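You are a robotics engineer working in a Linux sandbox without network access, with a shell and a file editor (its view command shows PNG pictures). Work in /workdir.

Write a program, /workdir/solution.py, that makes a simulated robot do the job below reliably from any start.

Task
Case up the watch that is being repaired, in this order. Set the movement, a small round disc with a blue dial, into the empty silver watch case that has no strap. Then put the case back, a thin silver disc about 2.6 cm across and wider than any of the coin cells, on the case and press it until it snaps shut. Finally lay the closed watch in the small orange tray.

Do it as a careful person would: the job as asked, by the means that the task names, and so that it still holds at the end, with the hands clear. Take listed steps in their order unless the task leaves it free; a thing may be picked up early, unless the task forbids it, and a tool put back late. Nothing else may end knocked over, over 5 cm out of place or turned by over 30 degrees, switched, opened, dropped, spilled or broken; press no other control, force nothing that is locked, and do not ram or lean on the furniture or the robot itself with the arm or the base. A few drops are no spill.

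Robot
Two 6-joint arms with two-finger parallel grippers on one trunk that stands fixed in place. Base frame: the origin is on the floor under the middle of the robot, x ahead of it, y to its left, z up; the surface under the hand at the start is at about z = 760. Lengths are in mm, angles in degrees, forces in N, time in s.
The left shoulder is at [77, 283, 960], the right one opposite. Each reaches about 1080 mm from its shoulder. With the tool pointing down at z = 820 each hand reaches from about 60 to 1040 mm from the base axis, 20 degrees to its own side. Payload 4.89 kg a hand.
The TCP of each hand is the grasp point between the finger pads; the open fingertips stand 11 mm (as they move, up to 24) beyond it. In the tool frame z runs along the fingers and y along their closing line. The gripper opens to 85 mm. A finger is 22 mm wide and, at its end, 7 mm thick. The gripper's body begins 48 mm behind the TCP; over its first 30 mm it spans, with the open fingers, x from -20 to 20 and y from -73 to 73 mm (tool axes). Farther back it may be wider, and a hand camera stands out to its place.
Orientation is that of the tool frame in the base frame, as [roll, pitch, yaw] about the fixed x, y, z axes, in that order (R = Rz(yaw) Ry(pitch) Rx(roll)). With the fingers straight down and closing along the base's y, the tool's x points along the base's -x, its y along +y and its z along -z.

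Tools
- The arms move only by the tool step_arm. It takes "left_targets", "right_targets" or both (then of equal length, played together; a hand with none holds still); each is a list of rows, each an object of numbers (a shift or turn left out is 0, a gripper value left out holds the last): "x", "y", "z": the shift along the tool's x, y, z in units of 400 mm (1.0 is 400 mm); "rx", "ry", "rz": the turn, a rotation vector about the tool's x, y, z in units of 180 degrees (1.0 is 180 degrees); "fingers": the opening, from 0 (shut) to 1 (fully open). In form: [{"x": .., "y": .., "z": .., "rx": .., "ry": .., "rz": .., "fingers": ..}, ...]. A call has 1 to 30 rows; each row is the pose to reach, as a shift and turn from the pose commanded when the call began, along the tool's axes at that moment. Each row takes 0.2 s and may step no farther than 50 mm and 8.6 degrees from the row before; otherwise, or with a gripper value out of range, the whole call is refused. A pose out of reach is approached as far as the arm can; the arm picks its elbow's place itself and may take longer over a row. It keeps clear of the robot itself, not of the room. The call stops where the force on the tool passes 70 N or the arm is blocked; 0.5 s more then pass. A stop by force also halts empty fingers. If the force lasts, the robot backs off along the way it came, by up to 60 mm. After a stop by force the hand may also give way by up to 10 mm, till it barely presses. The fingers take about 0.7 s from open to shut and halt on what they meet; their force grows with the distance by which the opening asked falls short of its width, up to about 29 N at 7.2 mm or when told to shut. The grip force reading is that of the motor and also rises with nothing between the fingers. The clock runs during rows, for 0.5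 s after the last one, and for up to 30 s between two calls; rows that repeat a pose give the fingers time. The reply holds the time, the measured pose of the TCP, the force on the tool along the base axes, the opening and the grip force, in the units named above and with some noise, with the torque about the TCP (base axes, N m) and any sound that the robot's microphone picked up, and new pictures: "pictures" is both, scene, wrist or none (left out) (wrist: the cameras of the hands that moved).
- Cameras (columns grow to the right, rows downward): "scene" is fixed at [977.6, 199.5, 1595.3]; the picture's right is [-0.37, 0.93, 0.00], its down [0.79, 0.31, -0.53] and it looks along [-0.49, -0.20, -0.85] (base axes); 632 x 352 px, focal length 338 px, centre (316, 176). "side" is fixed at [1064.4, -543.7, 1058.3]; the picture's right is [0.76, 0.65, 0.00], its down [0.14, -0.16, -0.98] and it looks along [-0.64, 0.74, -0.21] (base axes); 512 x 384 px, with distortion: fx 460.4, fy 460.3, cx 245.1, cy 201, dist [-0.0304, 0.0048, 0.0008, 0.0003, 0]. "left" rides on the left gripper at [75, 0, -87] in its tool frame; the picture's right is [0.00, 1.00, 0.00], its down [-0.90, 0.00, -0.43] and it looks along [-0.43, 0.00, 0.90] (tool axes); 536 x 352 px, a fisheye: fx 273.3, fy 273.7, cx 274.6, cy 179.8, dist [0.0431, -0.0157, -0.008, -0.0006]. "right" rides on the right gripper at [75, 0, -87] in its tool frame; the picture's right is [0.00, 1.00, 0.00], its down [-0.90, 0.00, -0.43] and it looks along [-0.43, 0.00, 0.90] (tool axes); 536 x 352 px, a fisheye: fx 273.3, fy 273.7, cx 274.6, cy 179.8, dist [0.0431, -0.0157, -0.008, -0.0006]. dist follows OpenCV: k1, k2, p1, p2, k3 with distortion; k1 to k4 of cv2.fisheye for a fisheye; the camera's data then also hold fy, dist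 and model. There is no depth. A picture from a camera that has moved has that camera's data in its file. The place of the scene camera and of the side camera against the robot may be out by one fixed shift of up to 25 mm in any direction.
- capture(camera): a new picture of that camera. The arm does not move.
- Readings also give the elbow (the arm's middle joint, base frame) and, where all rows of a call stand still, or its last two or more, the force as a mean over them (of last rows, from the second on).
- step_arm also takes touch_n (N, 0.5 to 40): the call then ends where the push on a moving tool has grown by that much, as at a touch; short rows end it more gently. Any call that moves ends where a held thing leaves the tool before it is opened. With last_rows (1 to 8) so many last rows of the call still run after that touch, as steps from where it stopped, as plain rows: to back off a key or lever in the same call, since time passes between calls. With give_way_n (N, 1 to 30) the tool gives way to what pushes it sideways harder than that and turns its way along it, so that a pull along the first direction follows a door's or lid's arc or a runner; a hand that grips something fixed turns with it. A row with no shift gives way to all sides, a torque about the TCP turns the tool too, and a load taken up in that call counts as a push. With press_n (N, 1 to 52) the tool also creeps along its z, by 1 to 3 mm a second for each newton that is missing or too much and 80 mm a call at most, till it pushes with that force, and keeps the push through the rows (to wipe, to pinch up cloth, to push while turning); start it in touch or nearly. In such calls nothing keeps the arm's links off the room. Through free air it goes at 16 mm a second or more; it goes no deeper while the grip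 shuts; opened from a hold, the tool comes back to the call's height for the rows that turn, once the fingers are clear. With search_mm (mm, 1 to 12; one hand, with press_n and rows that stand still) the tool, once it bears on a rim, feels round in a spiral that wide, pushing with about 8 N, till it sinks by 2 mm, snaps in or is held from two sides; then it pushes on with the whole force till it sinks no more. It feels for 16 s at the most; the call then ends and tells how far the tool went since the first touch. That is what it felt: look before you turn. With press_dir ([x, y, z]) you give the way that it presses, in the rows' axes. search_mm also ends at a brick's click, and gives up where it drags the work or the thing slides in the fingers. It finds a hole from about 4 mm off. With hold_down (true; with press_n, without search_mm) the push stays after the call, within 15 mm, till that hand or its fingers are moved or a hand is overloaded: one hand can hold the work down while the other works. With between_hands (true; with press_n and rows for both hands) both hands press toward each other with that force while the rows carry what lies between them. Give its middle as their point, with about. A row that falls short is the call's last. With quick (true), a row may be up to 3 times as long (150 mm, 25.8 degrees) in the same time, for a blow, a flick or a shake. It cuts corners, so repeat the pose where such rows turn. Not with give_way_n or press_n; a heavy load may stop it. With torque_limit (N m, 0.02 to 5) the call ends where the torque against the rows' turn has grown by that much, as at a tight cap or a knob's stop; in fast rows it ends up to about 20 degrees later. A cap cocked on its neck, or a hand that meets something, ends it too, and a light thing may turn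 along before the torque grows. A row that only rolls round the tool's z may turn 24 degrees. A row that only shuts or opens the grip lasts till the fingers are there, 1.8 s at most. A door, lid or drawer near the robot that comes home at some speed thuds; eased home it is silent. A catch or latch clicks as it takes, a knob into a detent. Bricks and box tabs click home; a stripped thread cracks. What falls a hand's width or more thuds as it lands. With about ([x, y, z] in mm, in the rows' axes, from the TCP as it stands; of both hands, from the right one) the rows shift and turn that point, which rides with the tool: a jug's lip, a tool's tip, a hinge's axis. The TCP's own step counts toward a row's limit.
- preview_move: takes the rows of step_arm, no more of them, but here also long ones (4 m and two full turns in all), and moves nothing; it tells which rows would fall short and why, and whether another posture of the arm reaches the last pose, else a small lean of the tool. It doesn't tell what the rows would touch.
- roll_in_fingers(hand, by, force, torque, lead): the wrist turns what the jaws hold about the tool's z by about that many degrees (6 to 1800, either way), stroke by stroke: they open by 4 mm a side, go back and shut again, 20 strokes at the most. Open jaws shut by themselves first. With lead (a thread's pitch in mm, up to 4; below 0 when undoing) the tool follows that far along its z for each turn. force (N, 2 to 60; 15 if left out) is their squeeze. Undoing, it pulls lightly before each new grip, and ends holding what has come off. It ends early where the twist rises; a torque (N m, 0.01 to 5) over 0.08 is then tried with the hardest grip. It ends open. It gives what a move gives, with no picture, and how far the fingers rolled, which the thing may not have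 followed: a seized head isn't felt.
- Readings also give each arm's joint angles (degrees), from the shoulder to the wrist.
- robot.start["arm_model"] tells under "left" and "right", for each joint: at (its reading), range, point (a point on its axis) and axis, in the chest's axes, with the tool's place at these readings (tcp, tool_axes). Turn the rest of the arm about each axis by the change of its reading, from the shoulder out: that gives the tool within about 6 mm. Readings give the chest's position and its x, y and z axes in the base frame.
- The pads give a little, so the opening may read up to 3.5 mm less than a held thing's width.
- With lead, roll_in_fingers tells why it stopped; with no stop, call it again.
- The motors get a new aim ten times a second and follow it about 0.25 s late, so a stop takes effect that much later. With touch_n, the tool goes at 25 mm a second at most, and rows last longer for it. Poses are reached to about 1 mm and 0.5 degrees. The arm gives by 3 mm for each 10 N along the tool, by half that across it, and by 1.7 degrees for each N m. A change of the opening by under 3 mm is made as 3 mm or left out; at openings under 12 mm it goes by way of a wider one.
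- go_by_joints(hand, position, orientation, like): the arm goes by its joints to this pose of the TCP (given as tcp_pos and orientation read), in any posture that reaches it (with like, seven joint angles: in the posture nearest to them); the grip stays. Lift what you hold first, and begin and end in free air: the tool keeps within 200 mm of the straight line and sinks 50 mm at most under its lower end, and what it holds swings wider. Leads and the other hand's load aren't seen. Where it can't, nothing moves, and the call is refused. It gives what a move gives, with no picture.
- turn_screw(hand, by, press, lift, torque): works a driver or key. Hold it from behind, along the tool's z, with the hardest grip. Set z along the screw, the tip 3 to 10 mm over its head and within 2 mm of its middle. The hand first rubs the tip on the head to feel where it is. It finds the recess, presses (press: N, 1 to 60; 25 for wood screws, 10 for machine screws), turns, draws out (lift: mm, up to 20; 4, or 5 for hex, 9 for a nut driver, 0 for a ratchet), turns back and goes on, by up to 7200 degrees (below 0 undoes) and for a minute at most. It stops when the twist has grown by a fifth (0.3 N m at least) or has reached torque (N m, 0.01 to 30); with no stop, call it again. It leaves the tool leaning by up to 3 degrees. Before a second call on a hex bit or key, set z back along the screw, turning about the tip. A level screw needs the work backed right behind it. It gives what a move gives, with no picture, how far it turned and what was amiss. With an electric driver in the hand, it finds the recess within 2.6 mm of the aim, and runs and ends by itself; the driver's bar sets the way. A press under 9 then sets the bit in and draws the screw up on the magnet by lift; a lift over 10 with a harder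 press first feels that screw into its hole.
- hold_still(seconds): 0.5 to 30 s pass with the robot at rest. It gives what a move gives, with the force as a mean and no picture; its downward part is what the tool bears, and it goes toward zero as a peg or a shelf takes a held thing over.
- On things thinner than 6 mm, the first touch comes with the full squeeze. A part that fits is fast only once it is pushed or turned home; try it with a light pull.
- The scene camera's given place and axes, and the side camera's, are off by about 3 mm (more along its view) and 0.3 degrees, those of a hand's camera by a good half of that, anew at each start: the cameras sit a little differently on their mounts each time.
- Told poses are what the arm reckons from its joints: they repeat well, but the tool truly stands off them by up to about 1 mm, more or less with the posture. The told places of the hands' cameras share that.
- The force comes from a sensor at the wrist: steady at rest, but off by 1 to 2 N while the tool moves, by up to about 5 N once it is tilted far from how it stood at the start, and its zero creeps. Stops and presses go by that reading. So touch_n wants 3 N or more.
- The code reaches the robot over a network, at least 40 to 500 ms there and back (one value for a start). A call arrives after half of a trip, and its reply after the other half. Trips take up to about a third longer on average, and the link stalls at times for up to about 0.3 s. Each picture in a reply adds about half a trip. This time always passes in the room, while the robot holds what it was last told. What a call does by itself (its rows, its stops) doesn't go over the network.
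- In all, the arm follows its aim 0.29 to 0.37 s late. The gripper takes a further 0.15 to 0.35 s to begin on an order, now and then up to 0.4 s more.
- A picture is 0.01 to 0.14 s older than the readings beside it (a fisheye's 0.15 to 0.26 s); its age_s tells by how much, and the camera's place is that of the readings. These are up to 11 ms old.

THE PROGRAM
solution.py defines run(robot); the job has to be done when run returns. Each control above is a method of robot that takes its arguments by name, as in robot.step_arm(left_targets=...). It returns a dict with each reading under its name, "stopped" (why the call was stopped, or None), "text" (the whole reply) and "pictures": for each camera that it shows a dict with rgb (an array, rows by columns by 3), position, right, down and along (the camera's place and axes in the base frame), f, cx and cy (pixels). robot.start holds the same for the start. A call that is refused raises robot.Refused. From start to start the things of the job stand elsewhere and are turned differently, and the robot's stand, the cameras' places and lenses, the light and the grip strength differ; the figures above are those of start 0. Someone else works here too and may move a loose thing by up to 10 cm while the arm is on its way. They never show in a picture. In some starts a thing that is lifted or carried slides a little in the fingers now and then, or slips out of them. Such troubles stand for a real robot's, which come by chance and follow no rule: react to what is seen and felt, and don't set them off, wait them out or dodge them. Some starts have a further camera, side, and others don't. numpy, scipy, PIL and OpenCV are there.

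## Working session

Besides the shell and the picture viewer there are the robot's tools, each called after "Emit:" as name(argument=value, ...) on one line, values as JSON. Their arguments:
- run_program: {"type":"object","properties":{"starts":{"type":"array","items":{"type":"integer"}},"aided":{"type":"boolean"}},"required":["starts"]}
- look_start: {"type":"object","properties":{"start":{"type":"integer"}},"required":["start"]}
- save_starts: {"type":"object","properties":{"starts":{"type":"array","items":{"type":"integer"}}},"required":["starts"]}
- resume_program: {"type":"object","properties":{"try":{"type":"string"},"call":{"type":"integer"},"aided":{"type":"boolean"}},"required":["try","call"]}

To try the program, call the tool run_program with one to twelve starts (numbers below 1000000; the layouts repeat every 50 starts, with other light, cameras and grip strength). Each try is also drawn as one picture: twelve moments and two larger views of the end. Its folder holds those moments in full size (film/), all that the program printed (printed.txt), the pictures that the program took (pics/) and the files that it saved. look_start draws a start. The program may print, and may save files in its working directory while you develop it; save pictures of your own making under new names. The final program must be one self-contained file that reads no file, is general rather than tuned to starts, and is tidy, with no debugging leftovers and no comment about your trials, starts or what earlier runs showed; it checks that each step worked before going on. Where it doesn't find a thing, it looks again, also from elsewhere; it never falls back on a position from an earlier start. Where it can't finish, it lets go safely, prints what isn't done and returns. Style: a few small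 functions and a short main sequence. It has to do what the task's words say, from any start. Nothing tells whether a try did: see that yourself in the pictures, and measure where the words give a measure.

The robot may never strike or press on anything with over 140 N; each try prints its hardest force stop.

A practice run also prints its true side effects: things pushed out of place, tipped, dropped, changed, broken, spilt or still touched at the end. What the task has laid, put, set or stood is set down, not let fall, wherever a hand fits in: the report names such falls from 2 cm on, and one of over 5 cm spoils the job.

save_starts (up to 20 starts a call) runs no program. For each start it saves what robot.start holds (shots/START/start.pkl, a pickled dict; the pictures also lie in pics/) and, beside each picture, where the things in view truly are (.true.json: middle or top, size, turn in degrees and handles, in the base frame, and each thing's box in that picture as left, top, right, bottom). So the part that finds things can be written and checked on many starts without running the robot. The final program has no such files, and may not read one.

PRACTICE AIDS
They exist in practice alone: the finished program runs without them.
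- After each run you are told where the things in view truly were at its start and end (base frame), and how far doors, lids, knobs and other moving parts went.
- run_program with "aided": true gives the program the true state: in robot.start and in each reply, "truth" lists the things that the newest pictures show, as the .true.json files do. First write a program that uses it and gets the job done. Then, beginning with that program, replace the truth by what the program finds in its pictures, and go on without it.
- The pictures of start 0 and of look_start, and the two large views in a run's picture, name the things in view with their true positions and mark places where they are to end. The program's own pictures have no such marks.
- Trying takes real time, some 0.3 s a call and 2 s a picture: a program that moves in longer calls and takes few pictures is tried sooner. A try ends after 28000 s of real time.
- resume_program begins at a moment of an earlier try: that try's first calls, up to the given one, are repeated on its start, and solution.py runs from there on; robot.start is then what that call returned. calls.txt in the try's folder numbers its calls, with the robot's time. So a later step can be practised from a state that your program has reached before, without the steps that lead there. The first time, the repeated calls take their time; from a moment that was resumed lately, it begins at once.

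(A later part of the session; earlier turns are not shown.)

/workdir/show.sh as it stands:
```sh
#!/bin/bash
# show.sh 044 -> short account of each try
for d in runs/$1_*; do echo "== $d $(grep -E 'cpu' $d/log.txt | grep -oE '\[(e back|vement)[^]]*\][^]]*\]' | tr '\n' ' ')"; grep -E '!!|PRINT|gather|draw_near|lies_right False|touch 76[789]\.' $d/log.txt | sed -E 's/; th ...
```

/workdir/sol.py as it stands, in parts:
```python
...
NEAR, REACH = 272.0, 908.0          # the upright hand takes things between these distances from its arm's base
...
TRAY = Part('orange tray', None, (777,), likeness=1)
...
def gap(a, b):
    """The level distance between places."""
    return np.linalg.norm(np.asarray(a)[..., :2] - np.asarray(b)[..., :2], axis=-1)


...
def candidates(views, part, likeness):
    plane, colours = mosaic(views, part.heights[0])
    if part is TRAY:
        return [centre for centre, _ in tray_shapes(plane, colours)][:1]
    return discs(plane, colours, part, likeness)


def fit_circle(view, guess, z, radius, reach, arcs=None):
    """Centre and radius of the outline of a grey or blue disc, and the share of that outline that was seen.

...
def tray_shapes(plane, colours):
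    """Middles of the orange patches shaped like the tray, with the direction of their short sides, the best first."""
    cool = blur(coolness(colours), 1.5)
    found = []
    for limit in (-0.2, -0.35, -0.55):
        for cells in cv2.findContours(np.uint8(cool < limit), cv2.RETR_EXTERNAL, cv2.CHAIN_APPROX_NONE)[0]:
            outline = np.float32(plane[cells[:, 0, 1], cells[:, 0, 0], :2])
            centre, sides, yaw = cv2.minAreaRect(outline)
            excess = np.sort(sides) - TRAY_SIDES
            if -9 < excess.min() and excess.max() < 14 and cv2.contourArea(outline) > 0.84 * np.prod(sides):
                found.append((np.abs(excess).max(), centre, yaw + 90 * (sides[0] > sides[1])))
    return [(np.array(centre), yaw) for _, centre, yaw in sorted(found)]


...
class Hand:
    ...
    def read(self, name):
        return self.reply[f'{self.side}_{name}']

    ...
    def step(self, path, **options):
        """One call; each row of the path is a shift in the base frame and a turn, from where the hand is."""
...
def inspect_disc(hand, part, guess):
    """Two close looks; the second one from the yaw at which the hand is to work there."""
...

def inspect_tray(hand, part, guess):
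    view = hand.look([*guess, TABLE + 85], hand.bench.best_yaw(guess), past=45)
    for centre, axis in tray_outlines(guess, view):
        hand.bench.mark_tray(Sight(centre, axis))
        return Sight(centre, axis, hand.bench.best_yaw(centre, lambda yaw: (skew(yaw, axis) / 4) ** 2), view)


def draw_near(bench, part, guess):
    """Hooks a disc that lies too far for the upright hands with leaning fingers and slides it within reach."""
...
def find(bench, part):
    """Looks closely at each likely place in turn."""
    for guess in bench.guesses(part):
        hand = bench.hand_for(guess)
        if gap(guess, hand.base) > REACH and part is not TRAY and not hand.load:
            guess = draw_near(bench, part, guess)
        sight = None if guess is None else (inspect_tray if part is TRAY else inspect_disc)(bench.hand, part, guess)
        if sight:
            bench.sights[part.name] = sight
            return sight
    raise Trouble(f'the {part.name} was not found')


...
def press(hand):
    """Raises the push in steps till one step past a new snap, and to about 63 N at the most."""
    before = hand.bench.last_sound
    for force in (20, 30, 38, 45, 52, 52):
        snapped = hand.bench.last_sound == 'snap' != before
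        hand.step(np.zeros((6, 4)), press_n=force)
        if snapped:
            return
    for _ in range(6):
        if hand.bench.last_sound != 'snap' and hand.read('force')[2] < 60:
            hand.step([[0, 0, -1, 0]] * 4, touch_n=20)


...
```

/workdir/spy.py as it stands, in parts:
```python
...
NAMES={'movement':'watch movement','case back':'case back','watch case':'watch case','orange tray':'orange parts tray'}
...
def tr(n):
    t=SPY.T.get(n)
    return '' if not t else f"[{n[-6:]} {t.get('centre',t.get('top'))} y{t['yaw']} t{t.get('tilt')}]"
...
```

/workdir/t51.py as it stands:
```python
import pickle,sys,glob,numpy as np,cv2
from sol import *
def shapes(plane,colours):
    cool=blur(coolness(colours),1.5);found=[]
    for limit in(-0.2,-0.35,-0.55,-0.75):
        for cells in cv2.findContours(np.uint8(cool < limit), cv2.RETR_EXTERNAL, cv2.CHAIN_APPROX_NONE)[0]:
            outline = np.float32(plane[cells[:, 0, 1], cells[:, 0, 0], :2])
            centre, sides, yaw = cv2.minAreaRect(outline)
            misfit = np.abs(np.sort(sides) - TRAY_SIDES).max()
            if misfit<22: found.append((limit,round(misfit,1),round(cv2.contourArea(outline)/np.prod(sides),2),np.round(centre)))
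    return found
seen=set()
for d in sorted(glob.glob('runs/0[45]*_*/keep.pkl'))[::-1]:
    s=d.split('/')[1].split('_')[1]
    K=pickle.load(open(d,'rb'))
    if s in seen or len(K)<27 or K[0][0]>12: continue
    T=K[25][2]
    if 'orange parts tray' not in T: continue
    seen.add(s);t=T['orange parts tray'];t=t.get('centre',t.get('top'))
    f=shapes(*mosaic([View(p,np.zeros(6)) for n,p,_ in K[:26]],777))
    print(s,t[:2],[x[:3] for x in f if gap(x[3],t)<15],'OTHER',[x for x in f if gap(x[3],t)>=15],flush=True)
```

```bash
cd /workdir; ./show.sh 055 | sed -E 's/ \[[0-9. ,-]+\] \[[0-9. ,-]*\]?//g; s/\(left hand\): the force on the tool passed its limit at 70 N \(the readings/70N/g'; grep -E 'step press|!!|touch 76[789]' runs/055_start108/log.txt | cut -c1-130 | head -32
```

```text
== runs/055_start102 [vement [276.0, -193.0, 769.0] y96.0 t6] [e back [276.0, -192.0, 772.0] y152.0 t0] 
148 touch 767.08|207 touch 769.36|211 !! None ['heard: snap']|219 touch 768.01|258 PRINT The closed watch lies in the tray.|
== runs/055_start108 [vement [436.0, -16.0, 769.0] y-163.0 t6] [e back [436.0, -16.0, 772.0] y45.0 t0] 
205 touch 768.82|207 !!  70N ['heard: snap']|208 !!  70N []|213 touch 768.09|216 !!  70N []|217 !!  70N []|218 !!  70N []|219 !!  70N []|224 touch 767.81|264 PRINT The closed watch lies in the tray.|
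== runs/055_start110 [e back [423.0, -284.0, 772.0] y51.0 t0] [vement [423.0, -284.0, 769.0] y144.0 t6] 
220 touch 768.99|225 !!  70N ['heard: snap']|226 !!  70N []|231 touch 767.72|268 PRINT The closed watch lies in the tray.|
== runs/055_start113 [e back [412.0, -179.0, 772.0] y49.0 t0] [vement [411.0, -179.0, 768.0] y-158.0 t5] 
158 draw_near [890.  31.] -> [871.31  39.76] left|260 touch 769.22|265 !! None ['heard: snap']|273 touch 768.13|312 PRINT The closed watch lies in the tray.|
== runs/055_start114 [e back [410.0, -78.0, 772.0] y23.0 t0] [vement [410.0, -78.0, 769.0] y119.0 t6] 
147 touch 767.07|214 touch 769.80|220 !!  70N ['heard: snap']|225 touch 768.62|264 PRINT The closed watch lies in the tray.|
== runs/055_start119 [e back [354.0, 22.0, 772.0] y24.0 t0] [vement [354.0, 23.0, 768.0] y133.0 t5] 
211 !! None ['heard: snap']|218 touch 768.20|256 PRINT The closed watch lies in the tray.|
== runs/055_start120 [e back [388.0, -379.0, 772.0] y134.0 t0] [vement [388.0, -379.0, 768.0] y99.0 t5] 
214 touch 769.13|218 !! None ['heard: snap']|226 touch 768.02|265 PRINT The closed watch lies in the tray.|
== runs/055_start123 [vement [346.0, -33.0, 768.0] y-154.0 t5] [e back [346.0, -33.0, 772.0] y105.0 t0] 
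252 touch 768.89|256 !! None ['heard: snap']|264 touch 767.72|302 PRINT The closed watch lies in the tray.|
== runs/055_start126 [vement [424.0, -362.0, 769.0] y86.0 t6] [e back [424.0, -362.0, 772.0] y22.0 t0] 
230 touch 769.27|233 !! None ['heard: snap']|241 touch 768.17|280 PRINT The closed watch lies in the tray.|
== runs/055_start127 [e back [396.0, 49.0, 772.0] y140.0 t0] [vement [396.0, 49.0, 768.0] y145.0 t5] 
226 touch 769.51|230 !! None ['heard: snap']|233 !! None ['heard: pop']|238 touch 769.51|243 !! None ['heard: snap']|251 touch 768.27|288 PRINT The closed watch lies in the tray.|
== runs/055_start135 [vement [460.0, -256.0, 768.0] y117.0 t5] [e back [460.0, -256.0, 772.0] y7.0 t0] 
226 touch 768.61|236 !! None ['heard: snap']|243 touch 767.37|282 PRINT The closed watch lies in the tray.|
== runs/055_start137 [e back [249.0, -201.0, 772.0] y5.0 t0] [vement [249.0, -201.0, 768.0] y139.0 t5] 
211 touch 768.99|215 !! None ['heard: snap']|223 touch 767.85|262 PRINT The closed watch lies in the tray.|
205 touch 768.82 at [306.1 291.7 793. ] off [-0.   -0.51]
206 step press {'press_n': 20} [-1.0, 0.2, 23.8] [306.9 291.3 792.5]
207 !! stopped in row 5 (left hand): the force on the tool passed its limit at 70 N (the readings ['heard: snap'] [306.2, 291.6, 7
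207 step press {'press_n': 30} [0.6, 0.2, 0.7] [306.2 291.6 792. ]
208 !! stopped in row 6 (left hand): the force on the tool passed its limit at 70 N (the readings [] [308.1, 291.7, 791.9] [729.9,
208 step press {'press_n': 38} [-0.4, 0.2, 2.1] [308.1 291.7 791.9]
213 touch 768.09 at [305.6 292.  792. ] off [-0.5  -0.21]
214 step press {'press_n': 20} [-2.1, -0.8, 19.7] [306.6 291.9 791.2]
215 step press {'press_n': 30} [3.3, -0.4, 12.1] [307.5 292.1 791.1]
216 !! stopped in row 2 (left hand): the force on the tool passed its limit at 70 N (the readings [] [307.5, 292.0, 791.7] [729.9,
216 step press {'press_n': 38} [0.6, 0.8, 3.2] [307.5 292.  791.7]
217 !! stopped in row 6 (left hand): the force on the tool passed its limit at 70 N (the readings [] [309.7, 292.2, 792.0] [729.9,
217 step press {'press_n': 45} [-0.1, 0.1, 0.8] [309.7 292.2 792. ]
218 !! stopped in row 6 (left hand): the force on the tool passed its limit at 70 N (the readings [] [313.3, 291.6, 791.5] [729.8,
218 step press {'press_n': 52} [1.2, -0.1, 2.8] [313.3 291.6 791.5]
219 !! stopped in row 6 (left hand): the force on the tool passed its limit at 70 N (the readings [] [315.4, 291.3, 791.8] [729.9,
219 step press {'press_n': 52} [-0.9, 0.1, 3.1] [315.4 291.3 791.8]
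224 touch 767.81 at [306.9 292.2 791.9] off [ 0.8  -0.01]
```

```bash
cd /workdir && python3 - <<'E'
s=open('sol.py').read()
def rep(a,b):
    global s
    assert s.count(a)==1,a
    s=s.replace(a,b)
rep("def inspect_tray(hand, part, guess):","def inspect_tray(hand, guess):")
rep("""        if gap(guess, hand.base) > REACH and part is not TRAY and not hand.load:
            guess = draw_near(bench, part, guess)
        sight = None if guess is None else (inspect_tray if part is TRAY else inspect_disc)(bench.hand, part, guess)
""","""        if part is TRAY:
            sight = inspect_tray(hand, guess)
        else:
            if gap(guess, hand.base) > REACH and not hand.load:
                guess = draw_near(bench, part, guess)
            sight = None if guess is None else inspect_disc(bench.hand, part, guess)
""")
rep("""        hand.step(np.zeros((6, 4)), press_n=force)
        if snapped:
            return
""","""        overloaded = hand.step(np.zeros((6, 4)), press_n=force)
        if snapped or overloaded and hand.bench.last_sound == 'snap':
            return
""")
open('sol.py','w').write(s)
s=open('spy.py').read()
rep("""lambda r,h,p,g:f"{r and r[:3]} {tr(NAMES[p.name])}\"""","""lambda r,h,g:f"{r and r[:3]} {tr('orange parts tray')}\"""")
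open('spy.py','w').write(s)
E
python3 lint.py sol.py; cat sol.py spy.py > solution.py
```

```text
long fit_circle 25
long draw_near 22
unused run
[]
```

Emit:
run_program(starts=[108,110,155,156,162,166], aided=true)

```text
start 108: the program ran to its end; ended at 435 s after 291 calls; force stops 0; side effects: none; picture: runs/056_start108/film.png
truly, at the start (base frame, mm): watch movement middle [815.0, 142.0, 762.0], turned -133.0 degrees; watch case well top [306.0, 291.0, 763.0], turned 100.0 degrees; watch case middle [306.0, 291.0, 763.0], turned 178.0 degrees; orange parts tray top [435.0, -17.0, 763.0], turned 42.0 degrees; lid middle [515.0, -325.0, 970.0], turned 90.0 degrees; lid middle [816.0, 489.0, 968.0], turned 70.0 degrees; lid middle [622.0, 538.0, 801.0], turned 76.0 degrees; press lever middle [739.0, 316.0, 850.0], turned to 0.0 degrees (shut -59.0, open 7.0); leather strap middle [655.0, 462.0, 762.0], turned 158.0 degrees; clear tub middle [622.0, 538.0, 781.0], turned 76.0 degrees; eyeglass loupe middle [550.0, -150.0, 776.0], turned 90.0 degrees; worn strap middle [673.0, 428.0, 761.0], turned -10.0 degrees; leather strap middle middle [681.0, 453.0, 762.0], turned to 0.0 degrees (shut -70.0, open 70.0); worn strap middle [660.0, 497.0, 761.0], turned 79.0 degrees; blue watch long strap middle [526.0, 444.0, 762.0], turned to -0.1 degrees (shut -100.0, open 35.0); worn strap end middle [693.0, 424.0, 761.0], turned to -0.0 degrees (shut -70.0, open 70.0)
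truly, at the end (base frame, mm): watch movement middle [435.0, -16.0, 768.0], turned -162.0 degrees; watch case well top [435.0, -16.0, 767.0], turned 53.0 degrees; watch case middle [435.0, -16.0, 767.0], turned 131.0 degrees; orange parts tray top [435.0, -17.0, 763.0], turned 42.0 degrees; small spray bottle trigger middle [773.0, -598.0, 940.0], turned to -0.0 degrees (shut 0.0, open 20.0); lid middle [515.0, -325.0, 970.0], turned 90.0 degrees; case back middle [435.0, -16.0, 772.0], turned 44.0 degrees; parts tray middle [435.0, -17.0, 769.0], turned 38.0 degrees; small spray bottle middle [742.0, -598.0, 872.0], turned 180.0 degrees; movement holder middle [525.0, -85.0, 765.0], turned 90.0 degrees; eyeglass loupe middle [550.0, -150.0, 776.0], turned 90.0 degrees; black watch short strap middle [567.0, 8.0, 762.0], turned to 0.6 degrees (shut -100.0, open 35.0); short spring bar middle [533.0, 63.0, 765.0], turned 74.0 degrees; lid middle [817.0, -234.0, 860.0], turned 170.0 degrees; short spring bar middle [544.0, 63.0, 765.0], turned 60.0 degrees; bar box lid middle [529.0, 100.0, 777.0], turned to -0.0 degrees (shut 0.0, open 170.0)
truly, parts that move: press lever turns from -59 (shut) to 7 (open) degrees: 0 at the start, 0 to 0 on the way, 0 at the end; leather strap middle turns from -70 (shut) to 70 (open) degrees: 0 at the start, 0 to 0 on the way, 0 at the end; blue watch long strap turns from -100 (shut) to 35 (open) degrees: -0.1 at the start, -0.1 to -0.1 on the way, -0.1 at the end; worn strap end turns from -70 (shut) to 70 (open) degrees: -0 at the start, -0 to -0 on the way, -0 at the end; leather strap end turns from -70 (shut) to 70 (open) degrees: 0 at the start, 0 to 0 on the way, 0 at the end; black watch short strap turns from -100 (shut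) to 35 (open) degrees: 0.6 at the start, 0.6 to 0.6 on the way, 0.6 at the end; resin watch short strap turns from -10 (shut) to 80 (open) degrees: 0 at the start, 0 to 0 on the way, 0 at the end; mint pack lid turns from 0 (shut) to 130 (open) degrees: -0 at the start, -0 to -0 on the way, -0 at the end
291 The closed watch lies in the tray.

start 110: the program ran to its end; ended at 441 s after 269 calls; force stops 0; side effects: none; picture: runs/056_start110/film.png
truly, at the start (base frame, mm): watch movement middle [817.0, 159.0, 762.0], turned 90.0 degrees; watch case well top [316.0, 132.0, 763.0], turned 139.0 degrees; watch case middle [316.0, 132.0, 763.0], turned -143.0 degrees; orange parts tray top [423.0, -282.0, 763.0], turned -22.0 degrees; lid middle [515.0, -325.0, 970.0], turned 90.0 degrees; press lever middle [739.0, 316.0, 850.0], turned to 0.0 degrees (shut -59.0, open 7.0); stopped watch middle [520.0, 380.0, 765.0], turned 176.0 degrees; blue watch long strap middle [526.0, 444.0, 762.0], turned to -0.1 degrees (shut -100.0, open 35.0); lid middle [622.0, 538.0, 801.0], turned 76.0 degrees; blue watch short strap middle [518.0, 327.0, 762.0], turned to -0.0 degrees (shut -100.0, open 35.0); worn strap middle [673.0, 428.0, 761.0], turned -10.0 degrees; leather strap middle [655.0, 462.0, 762.0], turned 158.0 degrees; leather strap middle middle [681.0, 453.0, 762.0], turned to 0.0 degrees (shut -70.0, open 70.0); worn strap end middle [693.0, 424.0, 761.0], turned to -0.0 degrees (shut -70.0, open 70.0); cell box lid middle [656.0, 266.0, 781.0], turned to -0.0 degrees (shut 0.0, open 150.0); water bottle middle [515.0, -325.0, 866.0], turned 90.0 degrees
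truly, at the end (base frame, mm): watch movement middle [423.0, -283.0, 769.0], turned 148.0 degrees; watch case well top [423.0, -283.0, 767.0], turned 124.0 degrees; watch case middle [423.0, -283.0, 767.0], turned -158.0 degrees; orange parts tray top [423.0, -282.0, 763.0], turned -22.0 degrees; lid middle [515.0, -325.0, 970.0], turned 90.0 degrees; water bottle middle [515.0, -325.0, 866.0], turned 90.0 degrees; small spray bottle trigger middle [773.0, -598.0, 940.0], turned to -0.0 degrees (shut 0.0, open 20.0); plastic beaker middle [515.0, -410.0, 815.0], turned 90.0 degrees; case back middle [423.0, -283.0, 772.0], turned 48.0 degrees; parts tray middle [423.0, -282.0, 769.0], turned -26.0 degrees; small spray bottle middle [742.0, -598.0, 872.0], turned -180.0 degrees; tester arm middle [547.0, -485.0, 819.0], turned to -0.0 degrees (shut 0.0, open 36.0); button cell middle [587.0, -369.0, 767.0], turned 130.0 degrees; lid middle [817.0, -234.0, 860.0], turned 170.0 degrees; eyeglass loupe middle [550.0, -150.0, 776.0], turned 90.0 degrees; button cell middle [587.0, -400.0, 767.0], turned 90.0 degrees
truly, parts that move: press lever turns from -59 (shut) to 7 (open) degrees: 0 at the start, 0 to 0 on the way, 0 at the end; blue watch long strap turns from -100 (shut) to 35 (open) degrees: -0.1 at the start, -0.1 to -0.1 on the way, -0.1 at the end; blue watch short strap turns from -100 (shut) to 35 (open) degrees: -0 at the start, -0 to -0 on the way, -0 at the end; leather strap middle turns from -70 (shut) to 70 (open) degrees: 0 at the start, 0 to 0 on the way, 0 at the end; worn strap end turns from -70 (shut) to 70 (open) degrees: -0 at the start, -0 to -0 on the way, -0 at the end; cell box lid turns from 0 (shut) to 150 (open) degrees: -0 at the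 start, -0 to -0 on the way, -0 at the end; press ram slides from -14 (shut) to 2 (open) mm: 0 at the start, 0 to 0 on the way, 0 at the end; resin watch short strap turns from -10 (shut) to 80 (open) degrees: 0 at the start, 0 to 0 on the way, 0 at the end
269 The closed watch lies in the tray.

start 155: the program ran to its end; ended at 414 s after 305 calls; force stops 0; side effects: none; picture: runs/056_start155/film.png
truly, at the start (base frame, mm): watch movement middle [817.0, 59.0, 762.0], turned 90.0 degrees; watch case well top [472.0, 164.0, 763.0], turned -150.0 degrees; watch case middle [472.0, 164.0, 763.0], turned -72.0 degrees; orange parts tray top [332.0, -158.0, 763.0], turned -32.0 degrees; lid middle [816.0, 389.0, 968.0], turned 70.0 degrees; black watch short strap middle [567.0, -92.0, 762.0], turned to 0.6 degrees (shut -100.0, open 35.0); movement holder middle [525.0, -185.0, 765.0], turned 90.0 degrees; black chronograph middle [624.0, -81.0, 766.0], turned 99.0 degrees; bar box lid middle [529.0, 0.0, 777.0], turned to -0.0 degrees (shut 0.0, open 170.0); tape roll middle [683.0, -148.0, 784.0], turned 90.0 degrees; spring bar box middle [528.0, 0.0, 768.0], turned 90.0 degrees; eyeglass loupe middle [550.0, -250.0, 776.0], turned 90.0 degrees; drink bottle middle [816.0, 389.0, 866.0], turned 70.0 degrees; display stand middle [697.0, -175.0, 794.0], turned 52.0 degrees; mesh strap middle [692.0, -79.0, 764.0], turned 70.0 degrees; strap buckle middle [666.0, -20.0, 764.0], turned 100.0 degrees
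truly, at the end (base frame, mm): watch movement middle [333.0, -157.0, 768.0], turned 77.0 degrees; watch case well top [333.0, -157.0, 767.0], turned -23.0 degrees; watch case middle [333.0, -157.0, 767.0], turned 55.0 degrees; orange parts tray top [332.0, -158.0, 763.0], turned -32.0 degrees; lid middle [515.0, -425.0, 970.0], turned 90.0 degrees; lid middle [817.0, -334.0, 860.0], turned 170.0 degrees; case back middle [333.0, -157.0, 772.0], turned -134.0 degrees; parts tray middle [332.0, -158.0, 769.0], turned -36.0 degrees; small spray bottle trigger middle [773.0, -698.0, 940.0], turned to -0.0 degrees (shut 0.0, open 20.0); scent bottle middle [740.0, -334.0, 809.0], turned 85.0 degrees; oil bottle middle [817.0, -334.0, 811.0], turned 170.0 degrees; water bottle middle [515.0, -425.0, 866.0], turned 90.0 degrees; brown watch short strap middle [774.0, -418.0, 762.0], turned to -0.0 degrees (shut -100.0, open 35.0); red watch short strap middle [774.0, -463.0, 762.0], turned to -0.0 degrees (shut -100.0, open 35.0); movement holder middle [525.0, -185.0, 765.0], turned 90.0 degrees; mended watch middle [825.0, -413.0, 764.0], turned 93.0 degrees
truly, parts that move: black watch short strap turns from -100 (shut) to 35 (open) degrees: 0.6 at the start, 0.6 to 0.6 on the way, 0.6 at the end; bar box lid turns from 0 (shut) to 170 (open) degrees: -0 at the start, -0 to -0 on the way, -0 at the end; press lever turns from -59 (shut) to 7 (open) degrees: 0 at the start, 0 to 0 on the way, 0 at the end; rose watch short strap turns from -100 (shut) to 35 (open) degrees: -0 at the start, -0 to -0 on the way, -0 at the end; leather strap middle turns from -70 (shut) to 70 (open) degrees: 0 at the start, 0 to 0 on the way, 0 at the end; resin watch short strap turns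 from -10 (shut) to 80 (open) degrees: 0 at the start, 0 to 0 on the way, 0 at the end; clove pack lid turns from 0 (shut) to 130 (open) degrees: 0 at the start, 0 to 0 on the way, 0 at the end; mint pack lid turns from 0 (shut) to 130 (open) degrees: -0 at the start, -0 to -0 on the way, -0 at the end
305 The closed watch lies in the tray.

start 156: the program ran to its end; ended at 543 s after 364 calls; force stops 0; side effects: none; picture: runs/056_start156/film.png
truly, at the start (base frame, mm): watch movement middle [812.0, 82.0, 762.0], turned -177.0 degrees; watch case well top [444.0, 218.0, 763.0], turned -114.0 degrees; watch case middle [444.0, 218.0, 763.0], turned -36.0 degrees; orange parts tray top [364.0, 12.0, 763.0], turned -71.0 degrees; display stand middle [697.0, -124.0, 794.0], turned 52.0 degrees; tape roll middle [683.0, -97.0, 784.0], turned 90.0 degrees; eyeglass loupe middle [550.0, -200.0, 776.0], turned 90.0 degrees; black chronograph middle [624.0, -31.0, 766.0], turned 99.0 degrees; movement holder middle [525.0, -135.0, 765.0], turned 90.0 degrees; mesh strap middle [692.0, -29.0, 764.0], turned 70.0 degrees; red nozzle middle [745.0, -69.0, 764.0], turned 155.0 degrees; black watch short strap middle [567.0, -41.0, 762.0], turned to 0.6 degrees (shut -100.0, open 35.0); scent bottle middle [740.0, -284.0, 809.0], turned 85.0 degrees; black watch long strap middle [697.0, -21.0, 762.0], turned to -0.3 degrees (shut -100.0, open 35.0); stopped watch middle [520.0, 330.0, 765.0], turned 176.0 degrees; fitness band middle [753.0, -20.0, 769.0], turned 82.0 degrees
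truly, at the end (base frame, mm): watch movement middle [364.0, 12.0, 768.0], turned -148.0 degrees; watch case well top [364.0, 13.0, 767.0], turned -63.0 degrees; watch case middle [364.0, 13.0, 767.0], turned 15.0 degrees; orange parts tray top [364.0, 12.0, 763.0], turned -71.0 degrees; lid middle [515.0, -375.0, 970.0], turned 90.0 degrees; small spray bottle trigger middle [773.0, -648.0, 940.0], turned to -0.0 degrees (shut 0.0, open 20.0); case back middle [364.0, 13.0, 772.0], turned 162.0 degrees; parts tray middle [364.0, 12.0, 769.0], turned -75.0 degrees; lid middle [817.0, -283.0, 860.0], turned 170.0 degrees; bar box lid middle [529.0, 50.0, 777.0], turned to -0.0 degrees (shut 0.0, open 170.0); spring bar box middle [528.0, 50.0, 768.0], turned 90.0 degrees; small spray bottle middle [742.0, -648.0, 872.0], turned -180.0 degrees; water bottle middle [515.0, -375.0, 866.0], turned 90.0 degrees; scent bottle middle [740.0, -284.0, 809.0], turned 85.0 degrees; button cell middle [674.0, -419.0, 765.0], turned 10.0 degrees; red watch short strap middle [774.0, -413.0, 762.0], turned to -0.0 degrees (shut -100.0, open 35.0)
truly, parts that move: black watch short strap turns from -100 (shut) to 35 (open) degrees: 0.6 at the start, 0.6 to 0.6 on the way, 0.6 at the end; black watch long strap turns from -100 (shut) to 35 (open) degrees: -0.3 at the start, -0.3 to -0.3 on the way, -0.3 at the end; blue watch short strap turns from -100 (shut) to 35 (open) degrees: -0 at the start, -0 to -0 on the way, -0 at the end; blue watch long strap turns from -100 (shut) to 35 (open) degrees: -0.1 at the start, -0.1 to -0.1 on the way, -0.1 at the end; press lever turns from -59 (shut) to 7 (open) degrees: 0 at the start, 0 to 0 on the way, 0 at the end; cell box lid turns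 from 0 (shut) to 150 (open) degrees: -0 at the start, -0 to -0 on the way, -0 at the end; press ram slides from -14 (shut) to 2 (open) mm: 0 at the start, 0 to 0 on the way, 0 at the end; mint pack lid turns from 0 (shut) to 130 (open) degrees: -0 at the start, -0 to -0 on the way, -0 at the end
364 The closed watch lies in the tray.

start 162: the program ran to its end; ended at 431 s after 267 calls; force stops 0; side effects: none; picture: runs/056_start162/film.png
truly, at the start (base frame, mm): watch movement middle [817.0, 59.0, 762.0], turned 90.0 degrees; watch case well top [259.0, 79.0, 763.0], turned -50.0 degrees; watch case middle [259.0, 79.0, 763.0], turned 28.0 degrees; orange parts tray top [293.0, -89.0, 763.0], turned -48.0 degrees; lid middle [817.0, -334.0, 860.0], turned 170.0 degrees; scent bottle middle [740.0, -334.0, 809.0], turned 85.0 degrees; display stand middle [697.0, -175.0, 794.0], turned 52.0 degrees; oil bottle middle [817.0, -334.0, 811.0], turned 170.0 degrees; frosted cap middle [794.0, -304.0, 772.0], turned 90.0 degrees; tape roll middle [683.0, -148.0, 784.0], turned 90.0 degrees; mint pack lid middle [831.0, -240.0, 771.0], turned to -0.0 degrees (shut 0.0, open 130.0); press lever middle [739.0, 216.0, 850.0], turned to 0.0 degrees (shut -59.0, open 7.0); paper receipt middle [809.0, -229.0, 760.0], its own corners [[759.0, -254.0, 760.0], [807.0, -285.0, 760.0], [860.0, -203.0, 760.0], [812.0, -172.0, 760.0]], 100% lying open; stopped watch middle [520.0, 280.0, 765.0], turned 176.0 degrees; blue watch short strap middle [518.0, 227.0, 762.0], turned to -0.0 degrees (shut -100.0, open 35.0); lid middle [515.0, -425.0, 970.0], turned 90.0 degrees
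truly, at the end (base frame, mm): watch movement middle [293.0, -89.0, 769.0], turned 171.0 degrees; watch case well top [293.0, -89.0, 767.0], turned -45.0 degrees; watch case middle [293.0, -89.0, 767.0], turned 33.0 degrees; orange parts tray top [293.0, -89.0, 763.0], turned -48.0 degrees; lid middle [515.0, -425.0, 970.0], turned 90.0 degrees; lid middle [817.0, -334.0, 860.0], turned 170.0 degrees; case back middle [293.0, -89.0, 772.0], turned 58.0 degrees; parts tray middle [293.0, -89.0, 769.0], turned -52.0 degrees; small spray bottle trigger middle [773.0, -698.0, 940.0], turned to -0.0 degrees (shut 0.0, open 20.0); scent bottle middle [740.0, -334.0, 809.0], turned 85.0 degrees; oil bottle middle [817.0, -334.0, 811.0], turned 170.0 degrees; water bottle middle [515.0, -425.0, 866.0], turned 90.0 degrees; button cell middle [674.0, -469.0, 765.0], turned 10.0 degrees; brown watch short strap middle [774.0, -418.0, 762.0], turned to -0.0 degrees (shut -100.0, open 35.0); red watch short strap middle [774.0, -463.0, 762.0], turned to -0.0 degrees (shut -100.0, open 35.0); mended watch middle [825.0, -413.0, 764.0], turned 93.0 degrees
truly, parts that move: mint pack lid turns from 0 (shut) to 130 (open) degrees: -0 at the start, -0 to -0 on the way, -0 at the end; press lever turns from -59 (shut) to 7 (open) degrees: 0 at the start, 0 to 0 on the way, 0 at the end; blue watch short strap turns from -100 (shut) to 35 (open) degrees: -0 at the start, -0 to -0 on the way, -0 at the end; blue watch long strap turns from -100 (shut) to 35 (open) degrees: -0.1 at the start, -0.1 to -0.1 on the way, -0.1 at the end; cell box lid turns from 0 (shut) to 150 (open) degrees: -0 at the start, -0 to -0 on the way, -0 at the end; press ram slides from -14 (shut) to 2 (open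) mm: 0 at the start, 0 to 0 on the way, 0 at the end; clove pack lid turns from 0 (shut) to 130 (open) degrees: 0 at the start, 0 to 0 on the way, 0 at the end; black watch long strap turns from -100 (shut) to 35 (open) degrees: -0.3 at the start, -0.3 to -0.3 on the way, -0.3 at the end
267 The closed watch lies in the tray.

start 166: the program ran to its end; ended at 440 s after 273 calls; force stops 0; side effects: none; picture: runs/056_start166/film.png
truly, at the start (base frame, mm): watch movement middle [862.0, 35.0, 762.0], turned -99.0 degrees; watch case well top [330.0, -2.0, 763.0], turned -116.0 degrees; watch case middle [330.0, -2.0, 763.0], turned -37.0 degrees; orange parts tray top [511.0, -266.0, 763.0], turned -5.0 degrees; lid middle [565.0, -425.0, 970.0], turned 90.0 degrees; blue watch short strap middle [568.0, 227.0, 762.0], turned to -0.0 degrees (shut -100.0, open 35.0); case back middle [415.0, 170.0, 771.0], turned 90.0 degrees; black cap middle [415.0, 170.0, 765.0], turned 90.0 degrees; stopped watch middle [570.0, 280.0, 765.0], turned 176.0 degrees; heart mirror middle [696.0, 101.0, 773.0], turned 90.0 degrees; bar box lid middle [579.0, 0.0, 777.0], turned to -0.0 degrees (shut 0.0, open 170.0); water bottle middle [565.0, -425.0, 866.0], turned 90.0 degrees; cell box lid middle [706.0, 166.0, 781.0], turned to -0.0 degrees (shut 0.0, open 150.0); spring bar box middle [578.0, 0.0, 768.0], turned 90.0 degrees; cell box middle [706.0, 166.0, 770.0], turned 82.0 degrees; black watch head middle [685.0, 56.0, 766.0], turned 120.0 degrees
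truly, at the end (base frame, mm): watch movement middle [512.0, -268.0, 769.0], turned 65.0 degrees; watch case well top [512.0, -268.0, 767.0], turned 5.0 degrees; watch case middle [512.0, -268.0, 767.0], turned 83.0 degrees; orange parts tray top [512.0, -266.0, 763.0], turned -5.0 degrees; lid middle [565.0, -425.0, 970.0], turned 90.0 degrees; case back middle [512.0, -268.0, 772.0], turned -117.0 degrees; lid middle [867.0, -334.0, 860.0], turned 170.0 degrees; eyeglass loupe middle [600.0, -250.0, 776.0], turned 90.0 degrees; water bottle middle [565.0, -425.0, 866.0], turned 90.0 degrees; parts tray middle [512.0, -266.0, 769.0], turned -9.0 degrees; movement holder middle [575.0, -185.0, 765.0], turned 90.0 degrees; small spray bottle trigger middle [823.0, -698.0, 940.0], turned to -0.0 degrees (shut 0.0, open 20.0); scent bottle middle [790.0, -334.0, 809.0], turned 85.0 degrees; black watch short strap middle [617.0, -92.0, 762.0], turned to 0.6 degrees (shut -100.0, open 35.0); coin cell middle [666.0, -469.0, 766.0], turned -150.0 degrees; coin cell middle [695.0, -500.0, 765.0], turned -110.0 degrees
truly, parts that move: blue watch short strap turns from -100 (shut) to 35 (open) degrees: -0 at the start, -0 to -0 on the way, -0 at the end; bar box lid turns from 0 (shut) to 170 (open) degrees: -0 at the start, -0 to -0 on the way, -0 at the end; cell box lid turns from 0 (shut) to 150 (open) degrees: -0 at the start, -0 to -0 on the way, -0 at the end; mint pack lid turns from 0 (shut) to 130 (open) degrees: -0 at the start, -0 to -0 on the way, -0 at the end; clove pack lid turns from 0 (shut) to 130 (open) degrees: 0 at the start, 0 to 0 on the way, 0 at the end; black watch long strap turns from -100 (shut) to 35 (open) degrees: -0.3 at the start,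 -0.3 to -0.3 on the way, -0.3 at the end; black watch short strap turns from -100 (shut) to 35 (open) degrees: 0.6 at the start, 0.6 to 0.6 on the way, 0.6 at the end; worn strap end turns from -70 (shut) to 70 (open) degrees: -0.1 at the start, -0.1 to -0.1 on the way, -0.1 at the end
273 The closed watch lies in the tray.
```

```bash
cd /workdir && ./show.sh 056 | sed -E 's/ \[[0-9. ,-]+\] \[[0-9. ,-]*\]?//g; s/\(left hand\): the force on the tool passed its limit at 70 N \(the readings/70N/g'
```

```text
== runs/056_start108 [e back [435.0, -16.0, 772.0] y44.0 t0] [vement [435.0, -16.0, 768.0] y-162.0 t5] 
197 lies_right False [h case [307.0, 296.0, 763.0] y-179.0 t0] [vement [308.0, 297.0, 765.0] y-112.0 t9] [e back [309.0, 289.0, 768.0] y99.0 t4]|226 gather case back|243 touch 769.02|245 !! None ['heard: snap']|252 touch 767.88|291 PRINT The closed watch lies in the tray.|
== runs/056_start110 [e back [423.0, -283.0, 772.0] y48.0 t0] [vement [423.0, -283.0, 769.0] y148.0 t6] 
221 touch 768.86|224 !! None ['heard: snap']|232 touch 767.43|269 PRINT The closed watch lies in the tray.|
== runs/056_start155 [e back [333.0, -157.0, 772.0] y-134.0 t0] [vement [333.0, -157.0, 768.0] y77.0 t5] 
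155 draw_near [904.  29.] -> [873.    43.36] left|181 touch 767.16|242 touch 769.71|246 !! None ['heard: snap']|249 !! None ['heard: pop']|254 touch 769.19|258 !! None ['heard: snap']|266 touch 768.26|305 PRINT The closed watch lies in the tray.|
== runs/056_start156 [e back [364.0, 13.0, 772.0] y162.0 t0] [vement [364.0, 12.0, 768.0] y-148.0 t5] 
216 touch 768.78|221 !! None ['heard: snap']|223 !! None ['heard: pop']|229 touch 768.94|233 !! None ['heard: snap']|241 touch 767.54|364 PRINT The closed watch lies in the tray.|
== runs/056_start162 [vement [293.0, -89.0, 769.0] y171.0 t6] [e back [293.0, -89.0, 772.0] y58.0 t0] 
216 touch 769.16|221 !! None ['heard: snap']|229 touch 767.81|267 PRINT The closed watch lies in the tray.|
== runs/056_start166 [e back [512.0, -268.0, 772.0] y-117.0 t0] [vement [512.0, -268.0, 769.0] y65.0 t6] 
197 touch 767.02|221 touch 768.96|226 !! None ['heard: snap']|234 touch 767.79|273 PRINT The closed watch lies in the tray.|
```

```bash
cd /workdir; sed -n '/^241 /,$p' runs/056_start156/log.txt | grep -v fit_circle | cut -c1-150 | head -6; sed -i "s#runs/0\[45\]\*_\*/keep.pkl#runs/05[256]_*/keep.pkl#" t51.py; python3 t51.py | sed 's/np.float64//g; s/OTHER.*//; s/[()]//g' | cut -c1-130 | awk '{print}' | grep -E 'start156|start10[0-9]|start12'
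```

```text
241 touch 767.54 at [443.5 219.6 791.6] off [-0.28  0.44]
242 candidates orange tray 26 []
327 candidates orange tray 26 [[364.0, 12.0]]
331 inspect_tray (array([363.48,  12.62]), 15.255120277404785, np.int64(15)) [s tray [364.0, 12.0, 763.0] y-71.0 tNone]
331 watch_in_tray None [h case [446.0, 219.0, 763.0] y-36.0 t0]
336 recognise watch case [445.86 219.73 766.  ] [h case [446.0, 219.0, 763.0] y-36.0 t0]
start156 [364.0, 12.0] [-0.2, 16.6, 0.93, -0.35, 14.0, 0.93, -0.55, 11.3, 0.81] 
start108 [435.0, -17.0] [-0.2, 13.1, 0.91, -0.35, 9.3, 0.91, -0.55, 4.5, 0.85, -0.75, 6.3, 0.32] 
start127 [396.0, 49.0] [-0.2, 10.7, 0.93, -0.35, 7.2, 0.93, -0.55, 3.5, 0.95, -0.75, 4.8, 0.49] 
start126 [424.0, -360.0] [-0.2, 13.5, 0.93, -0.35, 10.3, 0.93, -0.55, 6.2, 0.93, -0.75, 3.8, 0.91] 
start123 [348.0, -33.0] [-0.2, 14.9, 0.92, -0.35, 4.7, 0.94, -0.55, 2.3, 0.93, -0.75, 5.8, 0.53] 
start120 [389.0, -378.0] [-0.2, 11.1, 0.94, -0.35, 8.5, 0.93, -0.55, 4.6, 0.94, -0.75, 4.2, 0.91] 
start102 [277.0, -192.0] [-0.2, 4.9, 0.95, -0.35, 2.7, 0.95, -0.55, 2.3, 0.94, -0.75, 5.6, 0.43] 
start124 [450.0, -95.0] [-0.2, 6.5, 0.94, -0.35, 3.3, 0.95, -0.55, 1.1, 0.93] 
start109 [393.0, 102.0] [-0.2, 7.9, 0.92, -0.35, 5.0, 0.95, -0.55, 2.1, 0.92, -0.75, 6.3, 0.88] 
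start107 [423.0, -180.0] [-0.2, 6.5, 0.94, -0.35, 4.0, 0.94, -0.55, 1.5, 0.94, -0.75, 4.8, 0.14] 
start104 [320.0, -75.0] [-0.2, 6.8, 0.93, -0.35, 3.6, 0.94, -0.55, 1.2, 0.87, -0.75, 6.7, 0.4] 
start103 [413.0, 24.0] [-0.2, 10.3, 0.92, -0.35, 7.4, 0.92, -0.55, 4.0, 0.93, -0.75, 6.3, 0.68] 
start101 [380.0, -202.0] [-0.2, 6.9, 0.92, -0.35, 4.2, 0.94, -0.55, 1.6, 0.94, -0.75, 5.1, 0.14] 
start100 [457.0, -41.0] [-0.2, 14.3, 0.93, -0.35, 5.1, 0.94, -0.55, 2.3, 0.93, -0.75, 5.9, 0.29] 
```

```bash
cd /workdir && sed -i 's/excess.max() < 14 and/excess.max() < 18 and/' sol.py && python3 lint.py sol.py && cp sol.py solution.py && cp sol.py sol_v6.py && python3 -c "import solution" && grep -n -E 'open\(|truth|pickle|print\(' solution.py
```

```text
long fit_circle 25
long draw_near 22
unused run
[]
947:            print(f'Trouble: {trouble}.')
959:    print('Not done: ' + ', '.join(name for _, name in steps) + '.' if steps else 'The closed watch lies in the tray.')
```

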